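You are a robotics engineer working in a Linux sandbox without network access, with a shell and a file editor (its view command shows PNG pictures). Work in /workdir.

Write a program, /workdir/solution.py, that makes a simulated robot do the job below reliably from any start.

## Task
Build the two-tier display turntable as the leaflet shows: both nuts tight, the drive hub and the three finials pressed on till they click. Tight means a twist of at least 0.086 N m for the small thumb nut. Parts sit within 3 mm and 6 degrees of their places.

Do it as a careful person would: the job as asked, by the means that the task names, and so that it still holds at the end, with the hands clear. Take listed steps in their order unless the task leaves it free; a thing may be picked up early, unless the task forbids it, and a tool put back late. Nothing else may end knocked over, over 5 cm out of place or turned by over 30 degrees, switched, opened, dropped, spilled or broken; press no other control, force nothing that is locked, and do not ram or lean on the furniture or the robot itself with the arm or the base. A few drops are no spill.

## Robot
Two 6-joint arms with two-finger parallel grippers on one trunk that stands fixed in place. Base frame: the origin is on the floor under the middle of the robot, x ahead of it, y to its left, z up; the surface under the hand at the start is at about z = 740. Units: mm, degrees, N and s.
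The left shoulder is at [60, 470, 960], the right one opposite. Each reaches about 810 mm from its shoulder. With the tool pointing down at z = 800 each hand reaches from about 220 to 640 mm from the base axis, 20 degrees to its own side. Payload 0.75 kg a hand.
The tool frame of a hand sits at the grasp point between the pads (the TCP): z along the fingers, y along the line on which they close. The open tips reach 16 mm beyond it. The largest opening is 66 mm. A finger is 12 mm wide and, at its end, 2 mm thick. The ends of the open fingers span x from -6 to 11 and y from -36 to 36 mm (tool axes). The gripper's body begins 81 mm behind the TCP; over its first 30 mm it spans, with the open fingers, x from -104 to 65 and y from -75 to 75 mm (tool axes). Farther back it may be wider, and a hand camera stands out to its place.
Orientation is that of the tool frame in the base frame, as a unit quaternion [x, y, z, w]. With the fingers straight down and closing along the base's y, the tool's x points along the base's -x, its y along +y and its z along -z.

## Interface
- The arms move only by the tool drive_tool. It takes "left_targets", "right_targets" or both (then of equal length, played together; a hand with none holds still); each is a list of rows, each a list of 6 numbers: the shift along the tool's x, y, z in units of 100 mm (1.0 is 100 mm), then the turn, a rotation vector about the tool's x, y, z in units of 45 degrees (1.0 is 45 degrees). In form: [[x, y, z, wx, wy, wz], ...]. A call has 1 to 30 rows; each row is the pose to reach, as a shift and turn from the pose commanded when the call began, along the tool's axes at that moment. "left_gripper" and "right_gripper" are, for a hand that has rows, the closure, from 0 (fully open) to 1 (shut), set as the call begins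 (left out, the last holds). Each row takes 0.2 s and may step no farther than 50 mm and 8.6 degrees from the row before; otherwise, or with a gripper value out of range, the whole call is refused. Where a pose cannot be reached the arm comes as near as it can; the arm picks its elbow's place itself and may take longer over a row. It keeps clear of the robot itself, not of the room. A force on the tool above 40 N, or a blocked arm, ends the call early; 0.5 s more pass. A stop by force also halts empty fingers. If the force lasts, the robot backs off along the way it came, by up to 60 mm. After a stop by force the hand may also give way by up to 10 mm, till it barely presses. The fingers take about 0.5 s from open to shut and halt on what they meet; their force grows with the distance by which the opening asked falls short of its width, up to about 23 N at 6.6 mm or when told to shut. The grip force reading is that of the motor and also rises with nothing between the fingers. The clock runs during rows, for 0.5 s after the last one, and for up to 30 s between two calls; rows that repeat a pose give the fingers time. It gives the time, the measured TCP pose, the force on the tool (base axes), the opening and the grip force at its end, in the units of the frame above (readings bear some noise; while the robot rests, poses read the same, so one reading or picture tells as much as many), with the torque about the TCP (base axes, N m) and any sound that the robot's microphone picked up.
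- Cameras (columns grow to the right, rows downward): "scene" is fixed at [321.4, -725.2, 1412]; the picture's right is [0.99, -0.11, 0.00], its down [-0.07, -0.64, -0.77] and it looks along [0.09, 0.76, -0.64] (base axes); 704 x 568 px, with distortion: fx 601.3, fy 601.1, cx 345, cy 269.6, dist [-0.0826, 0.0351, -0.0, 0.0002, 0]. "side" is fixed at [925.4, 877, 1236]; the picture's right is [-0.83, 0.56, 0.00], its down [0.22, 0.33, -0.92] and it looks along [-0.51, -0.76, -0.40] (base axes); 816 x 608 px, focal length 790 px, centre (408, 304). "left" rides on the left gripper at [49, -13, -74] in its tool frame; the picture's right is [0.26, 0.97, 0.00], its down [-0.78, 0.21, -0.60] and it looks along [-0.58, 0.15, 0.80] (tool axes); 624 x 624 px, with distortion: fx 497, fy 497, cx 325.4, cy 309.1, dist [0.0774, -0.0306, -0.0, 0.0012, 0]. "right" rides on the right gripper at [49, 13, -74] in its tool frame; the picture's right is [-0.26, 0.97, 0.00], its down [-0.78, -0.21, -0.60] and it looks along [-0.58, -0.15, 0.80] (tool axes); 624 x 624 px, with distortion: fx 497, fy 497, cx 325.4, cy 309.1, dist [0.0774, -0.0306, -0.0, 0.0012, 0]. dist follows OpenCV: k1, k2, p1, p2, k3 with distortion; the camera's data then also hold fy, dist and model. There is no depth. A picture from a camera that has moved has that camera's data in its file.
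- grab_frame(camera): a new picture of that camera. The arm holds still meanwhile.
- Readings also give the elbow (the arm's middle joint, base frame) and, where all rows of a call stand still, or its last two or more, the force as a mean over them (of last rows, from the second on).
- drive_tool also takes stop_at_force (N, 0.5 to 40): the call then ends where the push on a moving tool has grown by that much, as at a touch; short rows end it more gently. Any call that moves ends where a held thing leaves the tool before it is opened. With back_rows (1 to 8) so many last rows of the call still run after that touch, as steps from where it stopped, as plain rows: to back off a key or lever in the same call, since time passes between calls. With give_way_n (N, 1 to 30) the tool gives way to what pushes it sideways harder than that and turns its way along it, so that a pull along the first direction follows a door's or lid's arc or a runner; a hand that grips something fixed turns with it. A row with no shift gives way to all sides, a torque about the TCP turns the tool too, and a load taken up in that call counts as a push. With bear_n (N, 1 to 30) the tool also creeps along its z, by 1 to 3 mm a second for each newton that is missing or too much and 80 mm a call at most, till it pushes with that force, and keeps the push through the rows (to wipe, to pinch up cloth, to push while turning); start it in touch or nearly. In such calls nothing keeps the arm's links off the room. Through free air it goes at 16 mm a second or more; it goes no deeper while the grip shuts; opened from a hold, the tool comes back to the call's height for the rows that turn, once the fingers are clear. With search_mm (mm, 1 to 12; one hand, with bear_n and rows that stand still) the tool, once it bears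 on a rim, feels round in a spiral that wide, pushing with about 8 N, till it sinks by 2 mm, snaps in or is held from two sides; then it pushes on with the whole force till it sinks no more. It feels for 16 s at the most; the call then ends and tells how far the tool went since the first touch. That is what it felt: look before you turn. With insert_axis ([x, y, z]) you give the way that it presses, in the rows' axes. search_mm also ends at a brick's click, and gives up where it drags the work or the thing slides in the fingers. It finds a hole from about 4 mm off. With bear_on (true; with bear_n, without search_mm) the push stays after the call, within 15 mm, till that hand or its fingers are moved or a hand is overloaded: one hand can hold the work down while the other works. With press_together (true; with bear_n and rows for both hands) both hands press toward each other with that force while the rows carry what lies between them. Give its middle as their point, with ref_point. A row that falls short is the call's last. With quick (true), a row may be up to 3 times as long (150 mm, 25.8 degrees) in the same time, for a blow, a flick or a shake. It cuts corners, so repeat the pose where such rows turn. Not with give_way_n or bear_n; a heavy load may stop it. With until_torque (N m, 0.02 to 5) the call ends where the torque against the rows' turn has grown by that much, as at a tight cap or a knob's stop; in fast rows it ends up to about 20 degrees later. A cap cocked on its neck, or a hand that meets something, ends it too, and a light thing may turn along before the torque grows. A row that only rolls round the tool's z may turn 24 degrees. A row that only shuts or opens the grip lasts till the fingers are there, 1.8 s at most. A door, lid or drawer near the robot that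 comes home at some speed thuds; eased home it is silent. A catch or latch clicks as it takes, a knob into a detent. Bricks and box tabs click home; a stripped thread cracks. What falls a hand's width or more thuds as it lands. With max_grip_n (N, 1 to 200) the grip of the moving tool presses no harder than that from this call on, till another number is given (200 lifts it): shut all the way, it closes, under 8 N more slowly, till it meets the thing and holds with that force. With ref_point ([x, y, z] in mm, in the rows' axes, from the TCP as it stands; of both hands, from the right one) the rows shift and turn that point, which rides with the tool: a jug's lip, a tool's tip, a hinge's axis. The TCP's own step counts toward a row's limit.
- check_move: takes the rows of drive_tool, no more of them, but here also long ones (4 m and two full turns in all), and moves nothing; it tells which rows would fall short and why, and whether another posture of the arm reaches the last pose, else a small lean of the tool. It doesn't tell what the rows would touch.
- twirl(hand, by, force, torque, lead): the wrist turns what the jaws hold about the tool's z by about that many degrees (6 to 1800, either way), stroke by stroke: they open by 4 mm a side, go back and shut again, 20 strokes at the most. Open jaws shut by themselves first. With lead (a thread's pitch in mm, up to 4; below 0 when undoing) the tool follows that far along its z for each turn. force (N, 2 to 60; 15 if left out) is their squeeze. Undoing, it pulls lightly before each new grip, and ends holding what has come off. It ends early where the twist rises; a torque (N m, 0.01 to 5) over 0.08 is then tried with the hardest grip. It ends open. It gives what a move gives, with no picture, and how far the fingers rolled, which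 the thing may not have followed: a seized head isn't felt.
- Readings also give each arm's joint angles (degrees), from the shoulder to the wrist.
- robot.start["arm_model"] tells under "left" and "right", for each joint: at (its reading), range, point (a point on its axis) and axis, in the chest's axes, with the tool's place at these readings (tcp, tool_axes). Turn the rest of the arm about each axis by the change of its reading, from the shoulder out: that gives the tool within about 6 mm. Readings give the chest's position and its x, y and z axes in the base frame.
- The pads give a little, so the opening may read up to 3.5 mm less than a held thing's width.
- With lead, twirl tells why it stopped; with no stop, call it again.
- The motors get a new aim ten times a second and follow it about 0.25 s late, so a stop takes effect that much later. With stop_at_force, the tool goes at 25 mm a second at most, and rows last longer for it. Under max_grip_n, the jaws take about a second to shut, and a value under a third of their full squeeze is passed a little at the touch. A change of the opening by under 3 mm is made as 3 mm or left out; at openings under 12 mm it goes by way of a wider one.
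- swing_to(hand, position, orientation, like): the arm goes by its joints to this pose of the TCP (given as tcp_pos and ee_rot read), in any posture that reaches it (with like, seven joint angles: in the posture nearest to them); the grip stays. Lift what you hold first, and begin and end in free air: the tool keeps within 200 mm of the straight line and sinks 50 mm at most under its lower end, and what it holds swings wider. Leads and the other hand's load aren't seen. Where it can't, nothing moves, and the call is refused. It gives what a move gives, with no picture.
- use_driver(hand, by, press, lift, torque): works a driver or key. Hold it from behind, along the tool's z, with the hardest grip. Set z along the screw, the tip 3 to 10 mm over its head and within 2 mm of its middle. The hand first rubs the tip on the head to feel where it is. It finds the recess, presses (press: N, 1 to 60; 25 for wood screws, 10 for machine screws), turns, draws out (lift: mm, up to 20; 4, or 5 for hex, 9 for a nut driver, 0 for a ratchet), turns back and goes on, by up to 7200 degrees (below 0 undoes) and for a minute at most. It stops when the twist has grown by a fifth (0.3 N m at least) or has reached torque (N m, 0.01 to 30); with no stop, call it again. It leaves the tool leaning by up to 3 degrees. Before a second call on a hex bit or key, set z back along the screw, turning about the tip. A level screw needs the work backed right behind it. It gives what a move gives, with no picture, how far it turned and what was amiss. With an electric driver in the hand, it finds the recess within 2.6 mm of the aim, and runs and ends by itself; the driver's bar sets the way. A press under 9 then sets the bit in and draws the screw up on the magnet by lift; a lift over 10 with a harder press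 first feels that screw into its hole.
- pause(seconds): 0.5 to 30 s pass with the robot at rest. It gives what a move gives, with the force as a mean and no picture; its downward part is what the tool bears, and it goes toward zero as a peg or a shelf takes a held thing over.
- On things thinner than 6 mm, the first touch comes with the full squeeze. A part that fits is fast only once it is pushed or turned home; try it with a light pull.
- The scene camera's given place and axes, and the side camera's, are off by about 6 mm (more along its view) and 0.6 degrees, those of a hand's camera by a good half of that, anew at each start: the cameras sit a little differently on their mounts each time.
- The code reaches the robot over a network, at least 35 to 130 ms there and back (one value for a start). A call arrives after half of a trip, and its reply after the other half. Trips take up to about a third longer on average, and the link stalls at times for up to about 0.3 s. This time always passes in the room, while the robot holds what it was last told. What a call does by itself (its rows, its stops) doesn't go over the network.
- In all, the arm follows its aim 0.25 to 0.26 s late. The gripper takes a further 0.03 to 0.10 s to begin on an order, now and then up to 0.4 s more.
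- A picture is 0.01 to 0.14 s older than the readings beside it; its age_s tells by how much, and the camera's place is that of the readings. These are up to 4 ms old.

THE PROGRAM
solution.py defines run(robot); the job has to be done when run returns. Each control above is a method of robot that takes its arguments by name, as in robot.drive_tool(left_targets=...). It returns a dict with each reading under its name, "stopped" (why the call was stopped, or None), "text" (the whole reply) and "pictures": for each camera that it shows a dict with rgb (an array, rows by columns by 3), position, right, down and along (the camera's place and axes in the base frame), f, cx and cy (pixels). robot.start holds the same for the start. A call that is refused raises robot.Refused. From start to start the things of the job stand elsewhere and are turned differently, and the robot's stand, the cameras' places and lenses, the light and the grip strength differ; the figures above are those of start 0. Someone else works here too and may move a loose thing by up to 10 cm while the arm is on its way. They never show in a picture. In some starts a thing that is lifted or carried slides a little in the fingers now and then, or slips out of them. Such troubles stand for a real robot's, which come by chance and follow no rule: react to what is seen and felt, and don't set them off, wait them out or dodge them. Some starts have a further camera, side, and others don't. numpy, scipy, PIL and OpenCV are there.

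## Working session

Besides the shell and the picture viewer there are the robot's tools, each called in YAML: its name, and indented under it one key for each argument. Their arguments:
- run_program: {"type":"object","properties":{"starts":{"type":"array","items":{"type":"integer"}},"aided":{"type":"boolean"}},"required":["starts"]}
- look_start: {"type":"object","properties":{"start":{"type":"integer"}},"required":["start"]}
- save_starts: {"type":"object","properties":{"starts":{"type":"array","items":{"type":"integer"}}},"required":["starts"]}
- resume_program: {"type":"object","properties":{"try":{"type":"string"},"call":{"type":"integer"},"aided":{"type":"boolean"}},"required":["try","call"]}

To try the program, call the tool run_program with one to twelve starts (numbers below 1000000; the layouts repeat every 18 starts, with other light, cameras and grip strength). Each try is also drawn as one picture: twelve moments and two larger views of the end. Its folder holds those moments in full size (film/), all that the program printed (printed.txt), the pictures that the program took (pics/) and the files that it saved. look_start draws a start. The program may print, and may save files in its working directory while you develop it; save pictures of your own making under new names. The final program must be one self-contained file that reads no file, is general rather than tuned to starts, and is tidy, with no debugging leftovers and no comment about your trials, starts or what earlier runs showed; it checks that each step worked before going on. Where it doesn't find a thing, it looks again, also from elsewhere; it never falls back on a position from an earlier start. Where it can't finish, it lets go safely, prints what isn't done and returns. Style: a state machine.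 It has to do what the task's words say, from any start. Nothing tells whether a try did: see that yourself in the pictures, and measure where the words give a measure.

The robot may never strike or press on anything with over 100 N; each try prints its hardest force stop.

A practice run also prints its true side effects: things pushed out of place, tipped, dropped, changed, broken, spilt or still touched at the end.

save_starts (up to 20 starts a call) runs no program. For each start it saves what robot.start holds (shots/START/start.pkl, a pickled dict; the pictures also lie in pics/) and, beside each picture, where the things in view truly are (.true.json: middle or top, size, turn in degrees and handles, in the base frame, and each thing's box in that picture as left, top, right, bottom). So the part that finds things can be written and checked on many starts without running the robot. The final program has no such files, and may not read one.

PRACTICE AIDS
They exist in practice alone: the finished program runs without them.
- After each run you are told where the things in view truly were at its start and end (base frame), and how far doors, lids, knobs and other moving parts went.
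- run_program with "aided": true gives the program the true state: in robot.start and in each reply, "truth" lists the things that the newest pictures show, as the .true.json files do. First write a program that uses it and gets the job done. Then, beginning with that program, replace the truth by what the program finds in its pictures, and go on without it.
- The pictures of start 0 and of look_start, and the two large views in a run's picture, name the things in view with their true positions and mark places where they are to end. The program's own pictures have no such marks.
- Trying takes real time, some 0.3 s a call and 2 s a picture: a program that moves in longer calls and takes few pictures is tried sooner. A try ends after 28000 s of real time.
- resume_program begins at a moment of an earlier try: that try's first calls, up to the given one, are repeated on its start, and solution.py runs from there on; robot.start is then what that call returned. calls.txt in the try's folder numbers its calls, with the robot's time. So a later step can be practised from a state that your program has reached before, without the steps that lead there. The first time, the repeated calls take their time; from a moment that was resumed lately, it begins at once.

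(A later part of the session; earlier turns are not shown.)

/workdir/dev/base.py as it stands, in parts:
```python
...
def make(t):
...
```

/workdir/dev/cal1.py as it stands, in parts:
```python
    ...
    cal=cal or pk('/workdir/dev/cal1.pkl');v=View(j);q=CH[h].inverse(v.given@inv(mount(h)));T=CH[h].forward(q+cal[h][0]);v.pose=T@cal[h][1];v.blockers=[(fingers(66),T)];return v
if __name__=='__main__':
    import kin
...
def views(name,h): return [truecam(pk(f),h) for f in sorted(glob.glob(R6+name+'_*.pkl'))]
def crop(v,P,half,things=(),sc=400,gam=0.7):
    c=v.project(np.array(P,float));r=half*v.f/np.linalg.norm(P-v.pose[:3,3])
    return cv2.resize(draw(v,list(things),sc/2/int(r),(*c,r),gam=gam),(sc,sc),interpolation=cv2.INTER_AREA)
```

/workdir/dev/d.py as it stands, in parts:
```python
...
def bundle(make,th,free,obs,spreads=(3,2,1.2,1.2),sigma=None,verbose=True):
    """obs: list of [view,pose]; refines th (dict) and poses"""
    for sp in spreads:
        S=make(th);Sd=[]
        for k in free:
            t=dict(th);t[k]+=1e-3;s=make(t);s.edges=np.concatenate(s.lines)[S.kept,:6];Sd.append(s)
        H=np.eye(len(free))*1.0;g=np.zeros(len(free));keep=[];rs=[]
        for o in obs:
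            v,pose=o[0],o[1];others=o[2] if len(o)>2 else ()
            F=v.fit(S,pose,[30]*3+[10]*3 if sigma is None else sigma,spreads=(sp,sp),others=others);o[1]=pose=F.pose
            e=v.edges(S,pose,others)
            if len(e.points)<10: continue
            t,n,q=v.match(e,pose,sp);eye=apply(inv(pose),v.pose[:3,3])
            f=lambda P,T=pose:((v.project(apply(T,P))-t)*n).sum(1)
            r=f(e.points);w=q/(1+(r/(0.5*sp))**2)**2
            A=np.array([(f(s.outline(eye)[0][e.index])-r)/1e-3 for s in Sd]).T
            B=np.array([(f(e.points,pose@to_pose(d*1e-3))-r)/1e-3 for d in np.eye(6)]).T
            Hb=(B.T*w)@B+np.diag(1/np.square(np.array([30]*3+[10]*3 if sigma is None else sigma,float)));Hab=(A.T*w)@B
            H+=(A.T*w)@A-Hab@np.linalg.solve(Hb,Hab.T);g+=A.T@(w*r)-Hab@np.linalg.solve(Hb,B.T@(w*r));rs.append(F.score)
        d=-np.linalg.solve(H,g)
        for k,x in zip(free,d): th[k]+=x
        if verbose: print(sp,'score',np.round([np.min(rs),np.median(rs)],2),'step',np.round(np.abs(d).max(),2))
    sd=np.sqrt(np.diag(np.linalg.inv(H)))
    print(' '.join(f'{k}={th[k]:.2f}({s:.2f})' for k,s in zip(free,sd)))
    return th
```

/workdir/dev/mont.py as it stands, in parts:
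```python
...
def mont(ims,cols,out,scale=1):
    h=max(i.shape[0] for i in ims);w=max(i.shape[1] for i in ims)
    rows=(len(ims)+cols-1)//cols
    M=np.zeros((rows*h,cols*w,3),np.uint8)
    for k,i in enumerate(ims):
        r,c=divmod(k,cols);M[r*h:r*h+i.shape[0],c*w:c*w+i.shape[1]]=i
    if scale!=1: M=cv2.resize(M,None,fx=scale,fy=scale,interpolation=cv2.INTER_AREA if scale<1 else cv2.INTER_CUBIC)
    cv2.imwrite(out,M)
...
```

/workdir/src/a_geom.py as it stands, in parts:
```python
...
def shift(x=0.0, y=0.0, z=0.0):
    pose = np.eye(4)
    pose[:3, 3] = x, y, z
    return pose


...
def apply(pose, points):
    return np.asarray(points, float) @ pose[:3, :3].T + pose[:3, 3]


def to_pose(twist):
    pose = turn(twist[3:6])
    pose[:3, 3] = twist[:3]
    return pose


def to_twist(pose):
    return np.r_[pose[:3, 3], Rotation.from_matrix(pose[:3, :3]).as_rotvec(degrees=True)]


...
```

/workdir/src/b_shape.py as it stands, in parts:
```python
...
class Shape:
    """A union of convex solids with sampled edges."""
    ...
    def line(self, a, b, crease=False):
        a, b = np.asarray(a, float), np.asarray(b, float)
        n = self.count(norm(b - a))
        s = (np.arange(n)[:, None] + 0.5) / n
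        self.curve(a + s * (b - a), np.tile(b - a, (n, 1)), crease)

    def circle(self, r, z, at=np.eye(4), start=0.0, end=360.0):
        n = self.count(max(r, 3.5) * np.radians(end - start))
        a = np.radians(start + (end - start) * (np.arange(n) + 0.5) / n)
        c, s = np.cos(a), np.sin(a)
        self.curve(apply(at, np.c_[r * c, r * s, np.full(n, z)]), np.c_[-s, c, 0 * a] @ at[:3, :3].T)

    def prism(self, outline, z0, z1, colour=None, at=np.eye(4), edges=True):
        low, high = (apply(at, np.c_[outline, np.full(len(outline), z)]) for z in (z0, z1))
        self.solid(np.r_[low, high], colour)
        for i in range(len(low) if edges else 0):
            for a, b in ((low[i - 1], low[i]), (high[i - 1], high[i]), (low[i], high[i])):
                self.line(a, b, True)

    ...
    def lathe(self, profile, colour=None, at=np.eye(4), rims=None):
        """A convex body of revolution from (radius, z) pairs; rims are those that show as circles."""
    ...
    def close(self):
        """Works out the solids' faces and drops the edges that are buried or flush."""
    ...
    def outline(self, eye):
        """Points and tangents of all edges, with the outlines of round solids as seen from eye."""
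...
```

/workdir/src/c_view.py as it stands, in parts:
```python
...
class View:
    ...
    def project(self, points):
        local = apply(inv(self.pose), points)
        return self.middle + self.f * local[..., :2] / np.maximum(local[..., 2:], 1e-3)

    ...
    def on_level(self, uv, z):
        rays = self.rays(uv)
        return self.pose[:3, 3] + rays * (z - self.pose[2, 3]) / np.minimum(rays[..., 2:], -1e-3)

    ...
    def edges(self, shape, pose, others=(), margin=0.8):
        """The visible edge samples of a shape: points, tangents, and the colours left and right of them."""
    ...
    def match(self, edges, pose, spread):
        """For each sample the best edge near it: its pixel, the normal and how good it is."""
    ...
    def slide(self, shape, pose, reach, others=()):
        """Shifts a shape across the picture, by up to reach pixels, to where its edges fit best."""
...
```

View /workdir/dev/v/a.png

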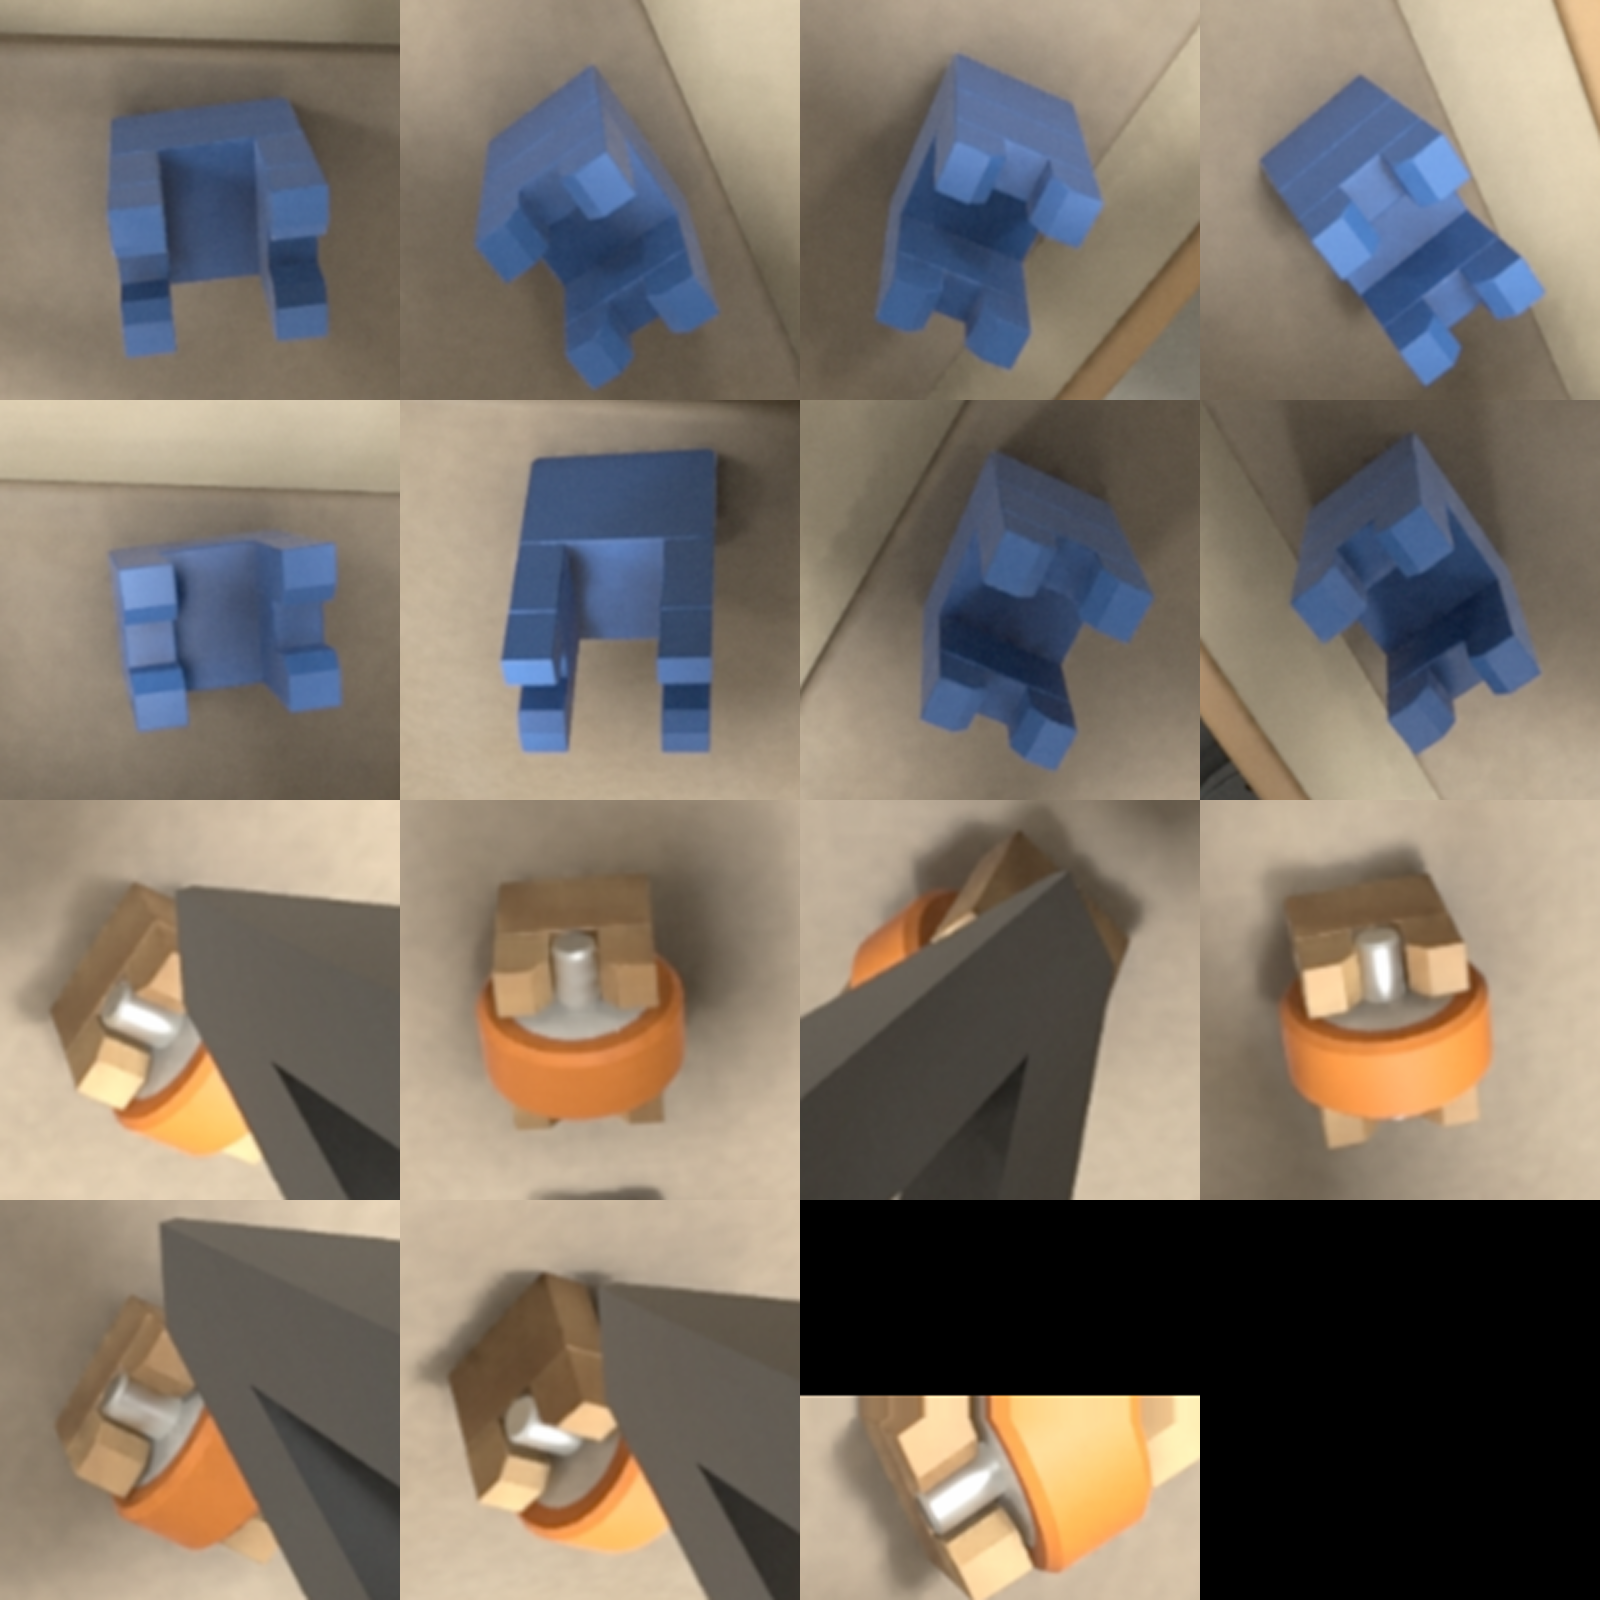

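```bash
cd /workdir; python - <<'E'
import sys;sys.path.insert(0,'/workdir/dev')
from cal1 import *
V=views('motor','left');H=views('hub','left');N=views('nut','right');F=views('fin','right');P=views('pil','right');T=views('plat','left')
ims=[crop(V[k],[310,14,770],48,sc=533) for k in(0,4,5)]+[crop(H[k],[322,140,757],22,sc=533) for k in(0,4,5)]
mont(ims,3,'/workdir/dev/v/a.png')
ims=[crop(N[k],[436,-326,755],13) for k in(3,5)]+[crop(N[5],[420,-290,757],40),crop(F[1],[420,-245,757],20)]+[crop(P[k],[505,-160,790],42) for k in(0,1,2,3)]+[crop(views('hub','left')[5],[517,432,770],70),crop(views('brk','left')[5],[517,432,770],110),crop(views('roll','right')[5],[505,-110,770],70),crop(N[5],[595,-220,770],80)]
mont(ims,4,'/workdir/dev/v/b.png')
E
```

```text
Traceback (most recent call last):
  File "<stdin>", line 6, in <module>
  File "/workdir/dev/cal1.py", line 26, in crop
    return cv2.resize(draw(v,list(things),sc/2/int(r),(*c,r),gam=gam),(sc,sc),interpolation=cv2.INTER_AREA)
                      ~~~~^^^^^^^^^^^^^^^^^^^^^^^^^^^^^^^^^^^^^^^^^^^
  File "/workdir/dev/d.py", line 13, in draw
    im=cv2.resize(im,None,fx=sc,fy=sc,interpolation=cv2.INTER_CUBIC)
cv2.error: OpenCV(4.12.0) /io/opencv/modules/imgproc/src/resize.cpp:4208: error: (-215:Assertion failed) !ssize.empty() in function 'resize'
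```

View /workdir/dev/v/a.png

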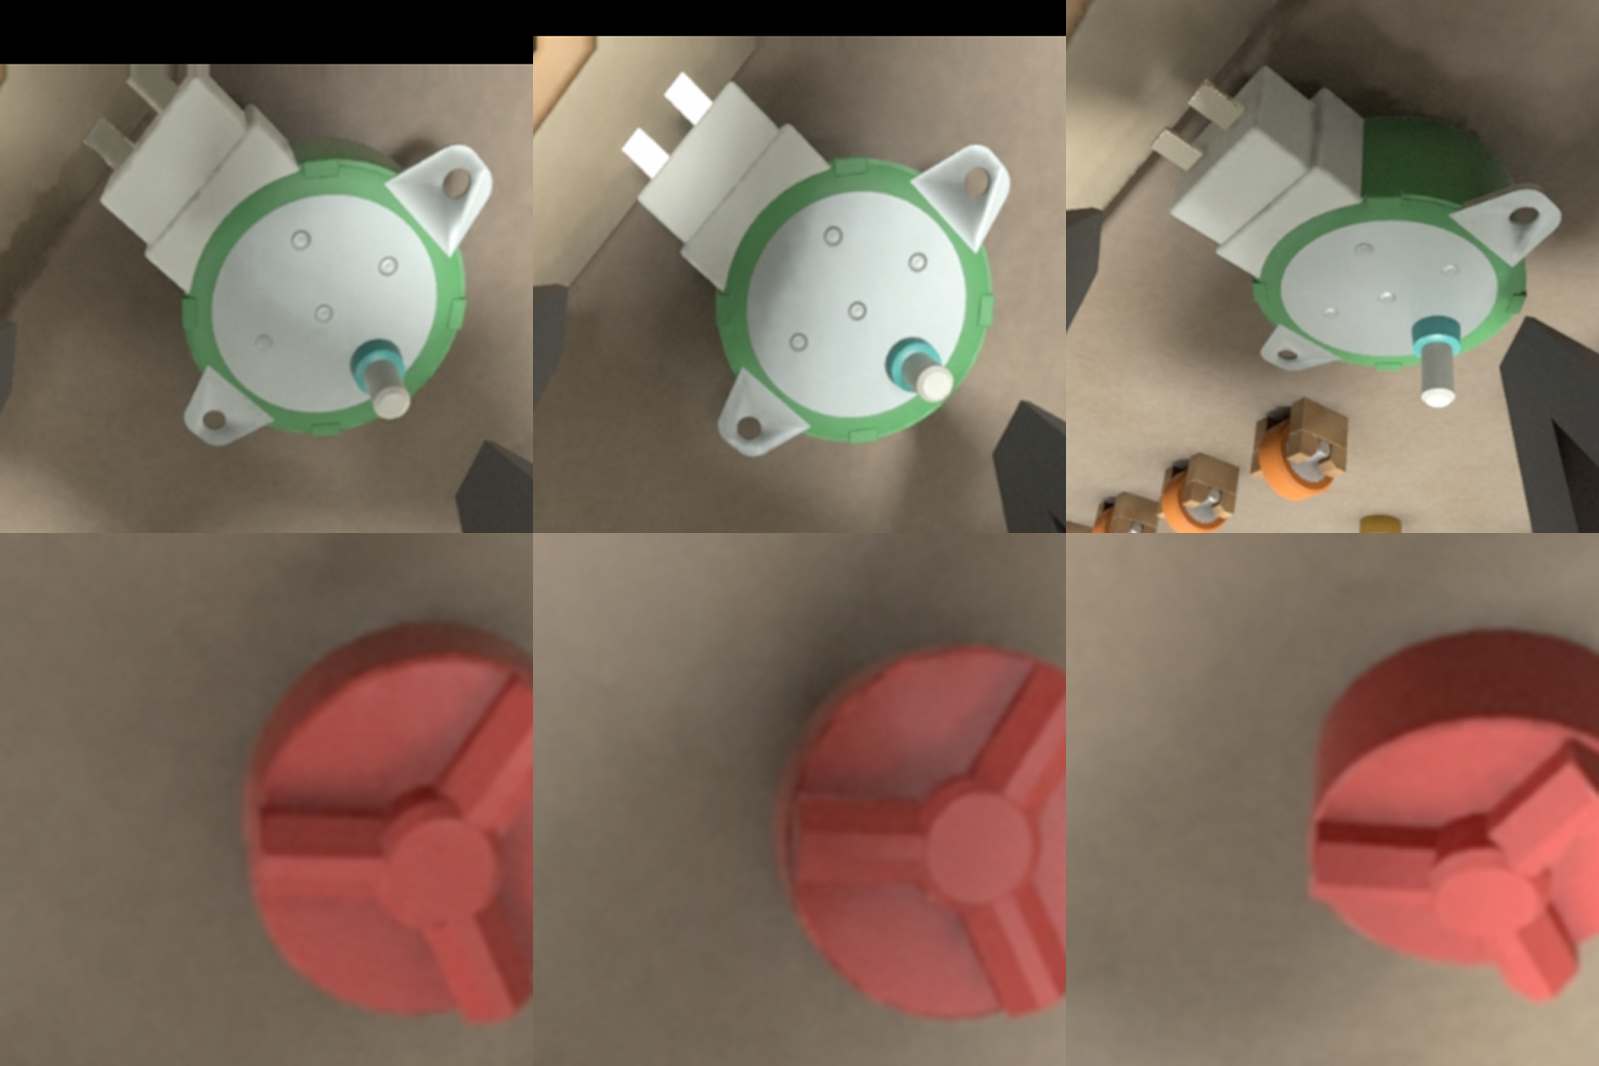

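View /workdir/dev/v/b.png

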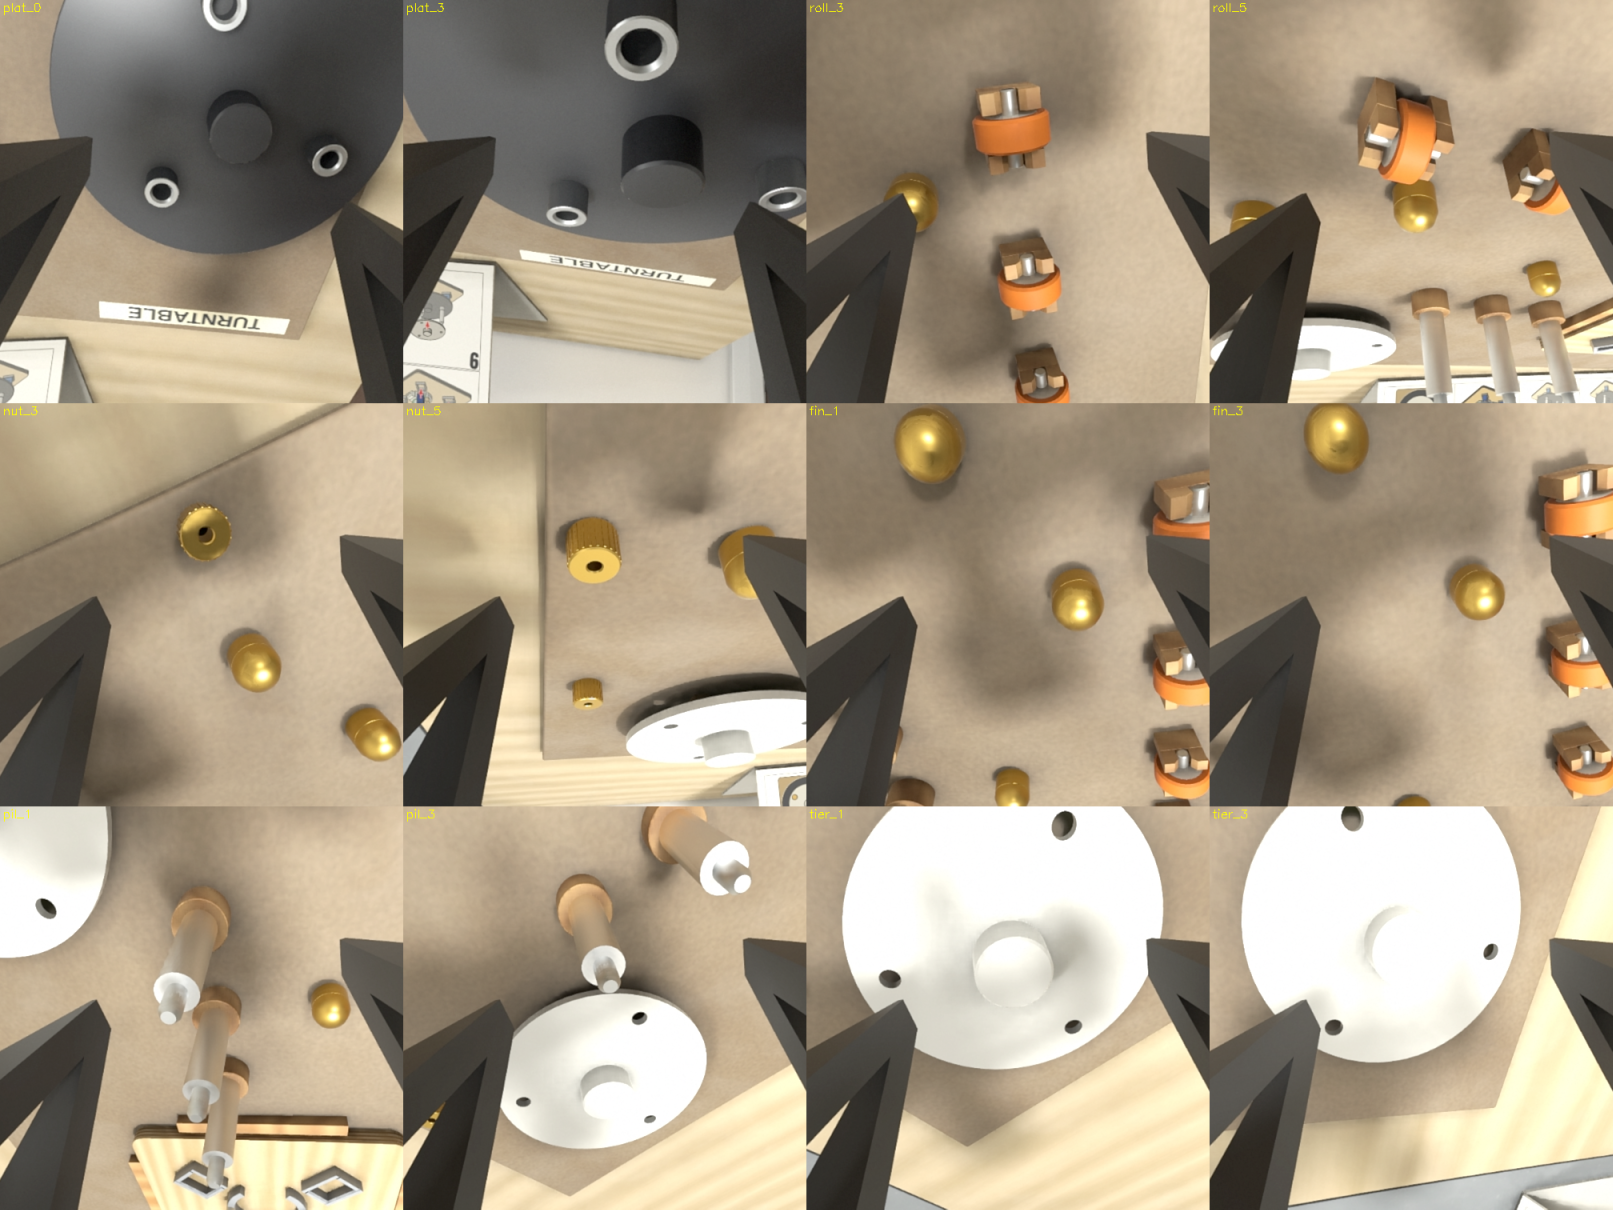

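```bash
cd /workdir; cat > dev/parts.py <<'E'
from cal1 import *
def N(t): return type('T',(),t)
def fork(s,x0,x1,w,z0,zs,g,ch,top,col):
    for sx in(-1,1):
        a,b=sorted((sx*x0,sx*x1))
        s.box(a,b,-w,w,z0,zs,col)
        for sy in(-1,1):
            s.prism([(sy*g,zs),(sy*w,zs),(sy*w,top),(sy*(g+ch),top),(sy*g,top-ch)],a,b,col,rz(90)@rx(90))
def bracket(t):
    t=N(t);s=Shape(1.5);s.box(-t.a,t.a,-t.b,t.b,0,t.h0,'blue');fork(s,t.xi,t.a,t.b,t.h0,t.zs,t.g,t.ch,t.top,'blue');return s.close()
def roller(t,s=None):
    t=N(t);s=s or Shape(1.5);at=shift(z=t.zc)@ry(90)
    s.lathe([(t.r-t.c,-t.w),(t.r,-t.w+t.c),(t.r,t.w-t.c),(t.r-t.c,t.w)],'orange',at,[0,3])
    for z in(-t.w,t.w): s.circle(t.rh,z,at)
    s.lathe([(t.ra,-t.l),(t.ra,t.l)],None,at);fork(s,t.xi,t.a,t.b,0,t.zs,t.g,t.ch,t.top,None);return s.close()
def nut(t):
    t=N(t);s=Shape(1.0);s.lathe([(t.r,0),(t.r,t.h)],'brass');s.circle(t.rb,t.h);return s.close()
def finial(t):
    t=N(t);s=Shape(1.0);s.lathe([(t.r,0),(t.r,t.h0)]+[(t.r2*np.cos(a)+0.01,t.h1+t.d*np.sin(a)) for a in np.radians([0,15,30,45,60,75,89])],'brass',rims=[0,1]);return s.close()
def hub(t):
    t=N(t);s=Shape(1.2);s.lathe([(t.r,0),(t.r,t.h)],'red');s.lathe([(t.r1,t.h),(t.r2,t.h2)],'red')
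    for k in range(3): s.prism([(-t.w,t.h),(t.w,t.h),(t.w2,t.h3),(-t.w2,t.h3)],3,t.l,'red',rz(120*k+90)@rx(90))
    return s.close()
def motor(t):
    t=N(t);s=Shape(2);s.lathe([(t.r,0),(t.r,t.h)],'green',rims=[0,1]);s.lathe([(t.rp,t.h),(t.rp,t.h+0.2)],None,rims=[1])
    for sg in(0,180):
        at=rz(sg);s.circle(t.rh,t.he,at@shift(t.xe))
        P=[(t.x0,-t.w0),(t.x1,-t.w1),(t.x2,-t.w2),(t.x2,t.w2),(t.x1,t.w1),(t.x0,t.w0)]
        s.prism(P,t.he-0.8,t.he,None,at,False)
        for i in range(6): s.line(apply(at,np.r_[P[i-1],t.he]),apply(at,np.r_[P[i],t.he]))
    at=shift(0,t.ys);s.lathe([(t.rc,t.h),(t.rc,t.hc)],None,at);s.lathe([(t.rs,t.hc),(t.rs,t.hs-t.cs),(t.rs-t.cs,t.hs)],None,at,[1])
    s.box(-t.b1,t.b1,-t.y1,-21.5,t.z1,t.t1);s.box(-t.b2,t.b2,-t.y2,-t.y1,t.z2,t.t2)
    for sg in(-1,1): s.box(sg*t.p0,sg*t.p1,-t.y3,-t.y2,t.zp-0.8,t.zp)
    return s.close()
def pillar(t):
    t=N(t);s=Shape(1.5);s.lathe([(t.rh,0),(t.rh,t.hh)]);s.lathe([(t.r,t.hh),(t.r,t.h)]);s.lathe([(t.rp,t.h),(t.rp,t.h2),(t.rt,t.top)],rims=[0,2]);return s.close()
def tier(t):
    t=N(t);s=Shape(2.5);s.lathe([(t.r,0),(t.r,t.h)]);s.lathe([(t.rk,t.h),(t.rk,t.top)])
    for k in range(3): s.circle(t.rh,t.h,rz(120*k)@shift(t.R))
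    return s.close()
def platter(t):
    t=N(t);s=Shape(2.5);s.lathe([(t.r,0),(t.r,t.h)],'black');s.lathe([(t.rk,t.h),(t.rk,t.top)],'black',rims=[1])
    for k in range(3):
        at=rz(120*k)@shift(t.R);s.lathe([(t.rs,t.h),(t.rs,t.hs)],None,at,[1]);s.circle(t.ri,t.hs-1.2,at)
    return s.close()
PARTS=dict(
 brk=(bracket,'left',[296,425,749,0,0,-82],dict(a=12,b=9,h0=14,xi=6.5,zs=26,g=2.9,ch=2,top=35)),
 roll=(roller,'right',[365,-239,749,0,0,90],dict(zc=13,r=12,c=0.8,w=5,rh=9,ra=2.5,l=12,xi=6.5,a=12,b=9,zs=10.5,g=2.9,ch=2,top=19)),
 nut=(nut,'right',[436,-326,749,0,0,0],dict(r=7.5,h=12,rb=2.3)),
 fin=(finial,'right',[420,-245,749,0,0,0],dict(r=8,h0=9,r2=8,h1=12,d=8)),
 hub=(hub,'left',[322,155,749,0,0,0],dict(r=15,h=10,r1=5,r2=4,h2=14,w=3.5,w2=0.6,h3=14,l=14)),
 motor=(motor,'left',[318,14,749,0,0,-91],dict(r=25,h=19,rp=20.3,rh=2.3,he=19.8,xe=28.8,x0=21,w0=8,x1=31.5,w1=3.8,x2=33,w2=1.5,ys=14,rc=4.2,hc=23,rs=3,hs=36,cs=0.6,b1=13.5,y1=29,z1=4,t1=19,b2=12,y2=40,z2=4,t2=18,p0=3.5,p1=8,y3=47,zp=11)),
 pil=(pillar,'right',[505,-160,749,0,0,0],dict(rh=12,hh=10,r=8,h=62,rp=4,h2=73,rt=2.5,top=78)),
 tier=(tier,'right',[595,-220,761,0,0,0],dict(r=66,h=5,rk=14,top=21,rh=4.5,R=50)),
 plat=(platter,'left',[517,432,759,0,0,0],dict(r=90,h=6,rk=15,top=26,R=50,rs=8,hs=17,ri=5)))
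def bundle2(make,th,free,V,pose,freep,spreads=(4,3,2,2,1.5,1.2,1.2),sig=(.4,.4,.4,.15,.15,.15)):
    devs=[np.eye(4) for v in V];K=np.diag(1/np.square(np.array(sig)));th0=dict(th)
    for sp in spreads:
        S=make(th);Sd=[]
        for k in free:
            t=dict(th);t[k]+=1e-3;s=make(t);s.edges=np.concatenate(s.lines)[S.kept,:6] if sum(map(len,s.lines))==len(S.kept) and len(s.cones)==len(S.cones) else None;Sd.append(s)
        n=len(free);H=np.diag(np.r_[[.3]*n,np.where(freep,1e-3,1e6)]);g=np.r_[[.3*(th[k]-th0[k]) for k in free],np.zeros(6)];rs=[];keep=[]
        for i,v in enumerate(V):
            P=pose@devs[i];e=v.edges(S,P)
            if len(e.points)<10: keep.append(None);continue
            t,nn,q=v.match(e,P,sp);eye=apply(inv(P),v.pose[:3,3])
            f=lambda X,T=P:((v.project(apply(T,X))-t)*nn).sum(1)
            r=f(e.points);w=q/(1+(r/(0.5*sp))**2)**2
            A=np.array([(f(s.outline(eye)[0][e.index])-r)/1e-3 if s.edges is not None else 0*r for s in Sd]).reshape(n,-1).T
            B=np.array([(f(e.points,P@to_pose(d*1e-3))-r)/1e-3 for d in np.eye(6)]).T;A=np.c_[A,B]
            Hb=(B.T*w)@B+K;Hab=(A.T*w)@B;gb=B.T@(w*r)+K@to_twist(devs[i])
            H+=(A.T*w)@A-Hab@np.linalg.solve(Hb,Hab.T);g+=A.T@(w*r)-Hab@np.linalg.solve(Hb,gb);rs.append(np.mean(q*np.exp(-.5*(r/.9)**2)));keep.append((Hb,Hab,gb))
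        d=-np.linalg.solve(H,g)
        for k,x in zip(free,d): th[k]+=x
        pose=pose@to_pose(d[n:])
        for i,kp in enumerate(keep):
            if kp: devs[i]=devs[i]@to_pose(-np.linalg.solve(kp[0],kp[2]+kp[1].T@d))
    sd=np.sqrt(np.diag(np.linalg.inv(H)))
    print('score',np.round(rs,2),'pose',to_twist(pose),'dev',np.std([to_twist(x) for x in devs],0))
    print(' '.join(f'{k}={th[k]:.2f}({s:.2f})' for k,s in zip(free,sd)))
    return pose,devs
if __name__=='__main__':
    ims=[]
    for name in sys.argv[1:]:
        mk,h,p,th=PARTS[name];V=views(name,h);S=mk(th);print(name);best=None
        for yaw in (range(0,120,8) if name in('hub','tier','plat') else [0]):
            P=shift(*p[:3])@rz(p[5]+yaw);v=V[0];P,sc=v.slide(S,P,70 if name in('hub','fin','motor') else 16);c=v.project(apply(P,S.centre));P=shift(*(v.on_level(c,p[2]+S.centre[2])-apply(P,S.centre)))@P
            F=v.fit(S,P,[3,3,.5,3,3,5] if name=='plat' else [3,3,.5,.1,.1,5],(8,6,4,2,1.5))
            if best is None or F.score>best.score: best=F
        pose,devs=bundle2(mk,th,list(th),V,best.pose,[1,1,1,name=='plat',name=='plat',name not in('nut','fin','pil')],(8,6,4,4,3,2,2,1.5,1.2,1.2))
        S=mk(th)
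        for k in (0,len(V)//2,min(5,len(V)-1)): ims.append(crop(V[k],apply(pose,S.centre),S.radius*1.05,[(S,pose@devs[k])],533))
    mont(ims,3,'/workdir/dev/v/a.png')
E
export OMP_NUM_THREADS=1 OPENBLAS_NUM_THREADS=1; python dev/parts.py brk roll motor
```

```text
brk
score [0.8  0.67 0.73 0.84 0.74 0.79 0.72 0.74] pose [298.12 426.54 747.68   0.    -0.01 -82.08] dev [0.44 0.41 0.24 0.04 0.08 0.02]
a=12.08(0.04) b=9.07(0.03) h0=15.90(0.14) xi=6.08(0.02) zs=27.52(0.17) g=2.82(0.02) ch=2.01(0.03) top=35.26(0.15)
roll
score [0.7  0.74 0.69 0.66 0.89 0.72 0.73 0.77] pose [ 367.84 -237.96  749.54   -0.01   -0.01   89.76] dev [0.42 0.46 0.1  0.02 0.04 0.02]
zc=13.35(0.13) r=11.98(0.05) c=1.09(0.05) w=5.04(0.02) rh=8.84(0.10) ra=2.48(0.04) l=11.61(0.05) xi=6.05(0.03) a=11.98(0.04) b=8.98(0.03) zs=11.53(0.33) g=2.77(0.03) ch=2.00(0.03) top=18.36(0.13)
motor
score [0.77 0.76 0.69 0.72 0.8  0.67 0.71 0.73] pose [322.67  14.96 751.    -0.02   0.   -90.99] dev [0.15 0.16 0.13 0.02 0.03 0.03]
r=24.67(0.07) h=18.74(0.16) rp=19.71(0.05) rh=2.24(0.02) he=19.00(0.16) xe=28.94(0.08) x0=21.03(0.06) w0=8.69(0.05) x1=32.45(0.21) w1=4.98(0.08) x2=33.63(0.10) w2=2.48(0.37) ys=14.10(0.05) rc=4.56(0.04) hc=23.29(0.20) rs=3.03(0.02) hs=35.35(1.29) cs=1.25(1.29) b1=13.57(0.05) y1=29.71(0.09) z1=0.27(0.24) t1=18.36(0.19) b2=11.81(0.04) y2=40.15(0.11) z2=3.37(0.20) t2=17.70(0.17) p0=3.21(0.04) p1=8.03(0.05) y3=47.10(0.14) zp=10.88(0.19)
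```

View /workdir/dev/v/a.png

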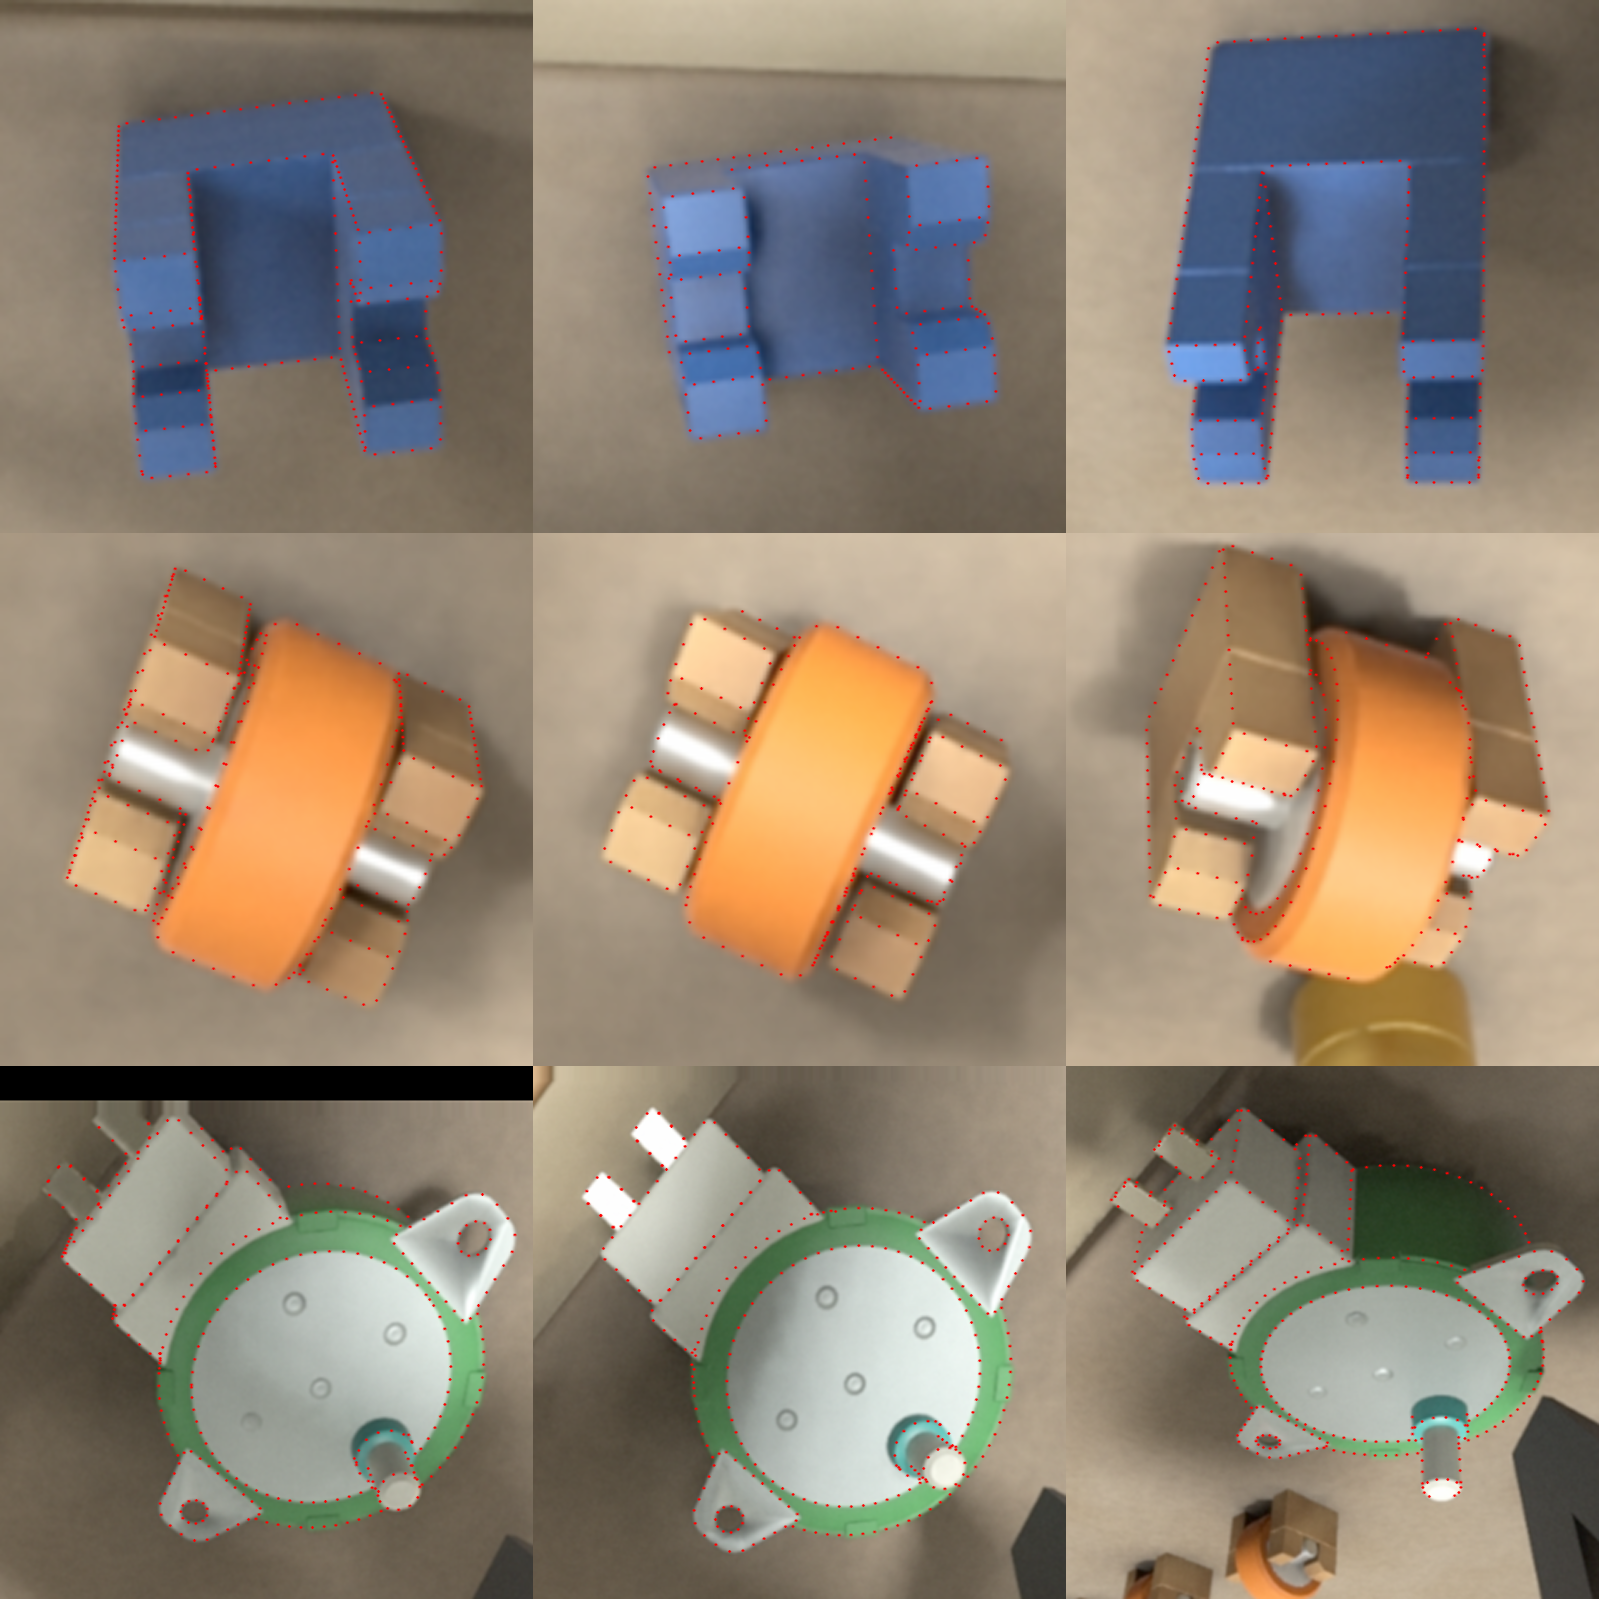

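```bash
cd /workdir; export OMP_NUM_THREADS=1 OPENBLAS_NUM_THREADS=1; python dev/parts.py hub nut fin; cp dev/v/a.png dev/v/b.png;  python dev/parts.py pil tier plat
```

```text
hub
score [0.61 0.61 0.58 0.61 0.63 0.71 0.61 0.53] pose [331.89 147.87 749.84   0.    -0.   108.64] dev [0.1  0.16 0.13 0.02 0.02 0.01]
r=14.04(0.04) h=9.35(0.09) r1=4.82(0.08) r2=4.00(0.04) h2=14.64(0.14) w=2.96(0.04) w2=0.86(0.02) h3=14.63(0.11) l=13.77(0.05)
nut
score [0.71 0.67 0.65 0.67 0.59 0.68 0.68 0.46] pose [ 439.35 -325.07  749.55    0.      0.     -1.49] dev [0.41 0.44 0.15 0.01 0.01 0.  ]
r=7.67(0.03) h=11.27(0.12) rb=2.33(0.03)
fin
score [0.04 0.02 0.03 0.01 0.02] pose [ 416.59 -225.93  750.3    -0.     -0.      0.  ] dev [0.03 0.02 0.   0.   0.   0.  ]
r=8.47(0.28) h0=8.96(1.43) r2=8.39(0.46) h1=11.96(1.71) d=8.00(1.82)
pil
score [0.75 0.67 0.78 0.69] pose [ 507.38 -158.77  750.21   -0.03    0.04    3.79] dev [0.24 0.18 0.19 0.05 0.07 0.  ]
rh=12.39(0.06) hh=13.02(0.17) r=8.00(0.04) h=63.42(0.29) rp=3.95(0.04) h2=74.40(0.68) rt=2.51(0.05) top=77.37(0.33)
tier
score [0.84 0.84 0.82 0.72] pose [ 597.8  -218.69  761.97   -0.01   -0.02   -0.22] dev [0.34 0.17 0.32 0.03 0.04 0.01]
r=66.05(0.24) h=4.91(0.10) rk=15.99(0.07) top=19.70(0.17) rh=4.35(0.04) R=51.95(0.20)
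plat
score [0.5  0.57 0.46 0.29 0.38 0.39] pose [518.96 432.12 756.33  -4.54   2.72  58.01] dev [0.05 0.12 0.09 0.04 0.06 0.  ]
r=90.05(0.19) h=5.37(1.08) rk=15.02(0.05) top=25.20(1.07) R=50.87(0.30) rs=8.04(0.19) hs=18.43(1.11) ri=5.00(1.83)
```

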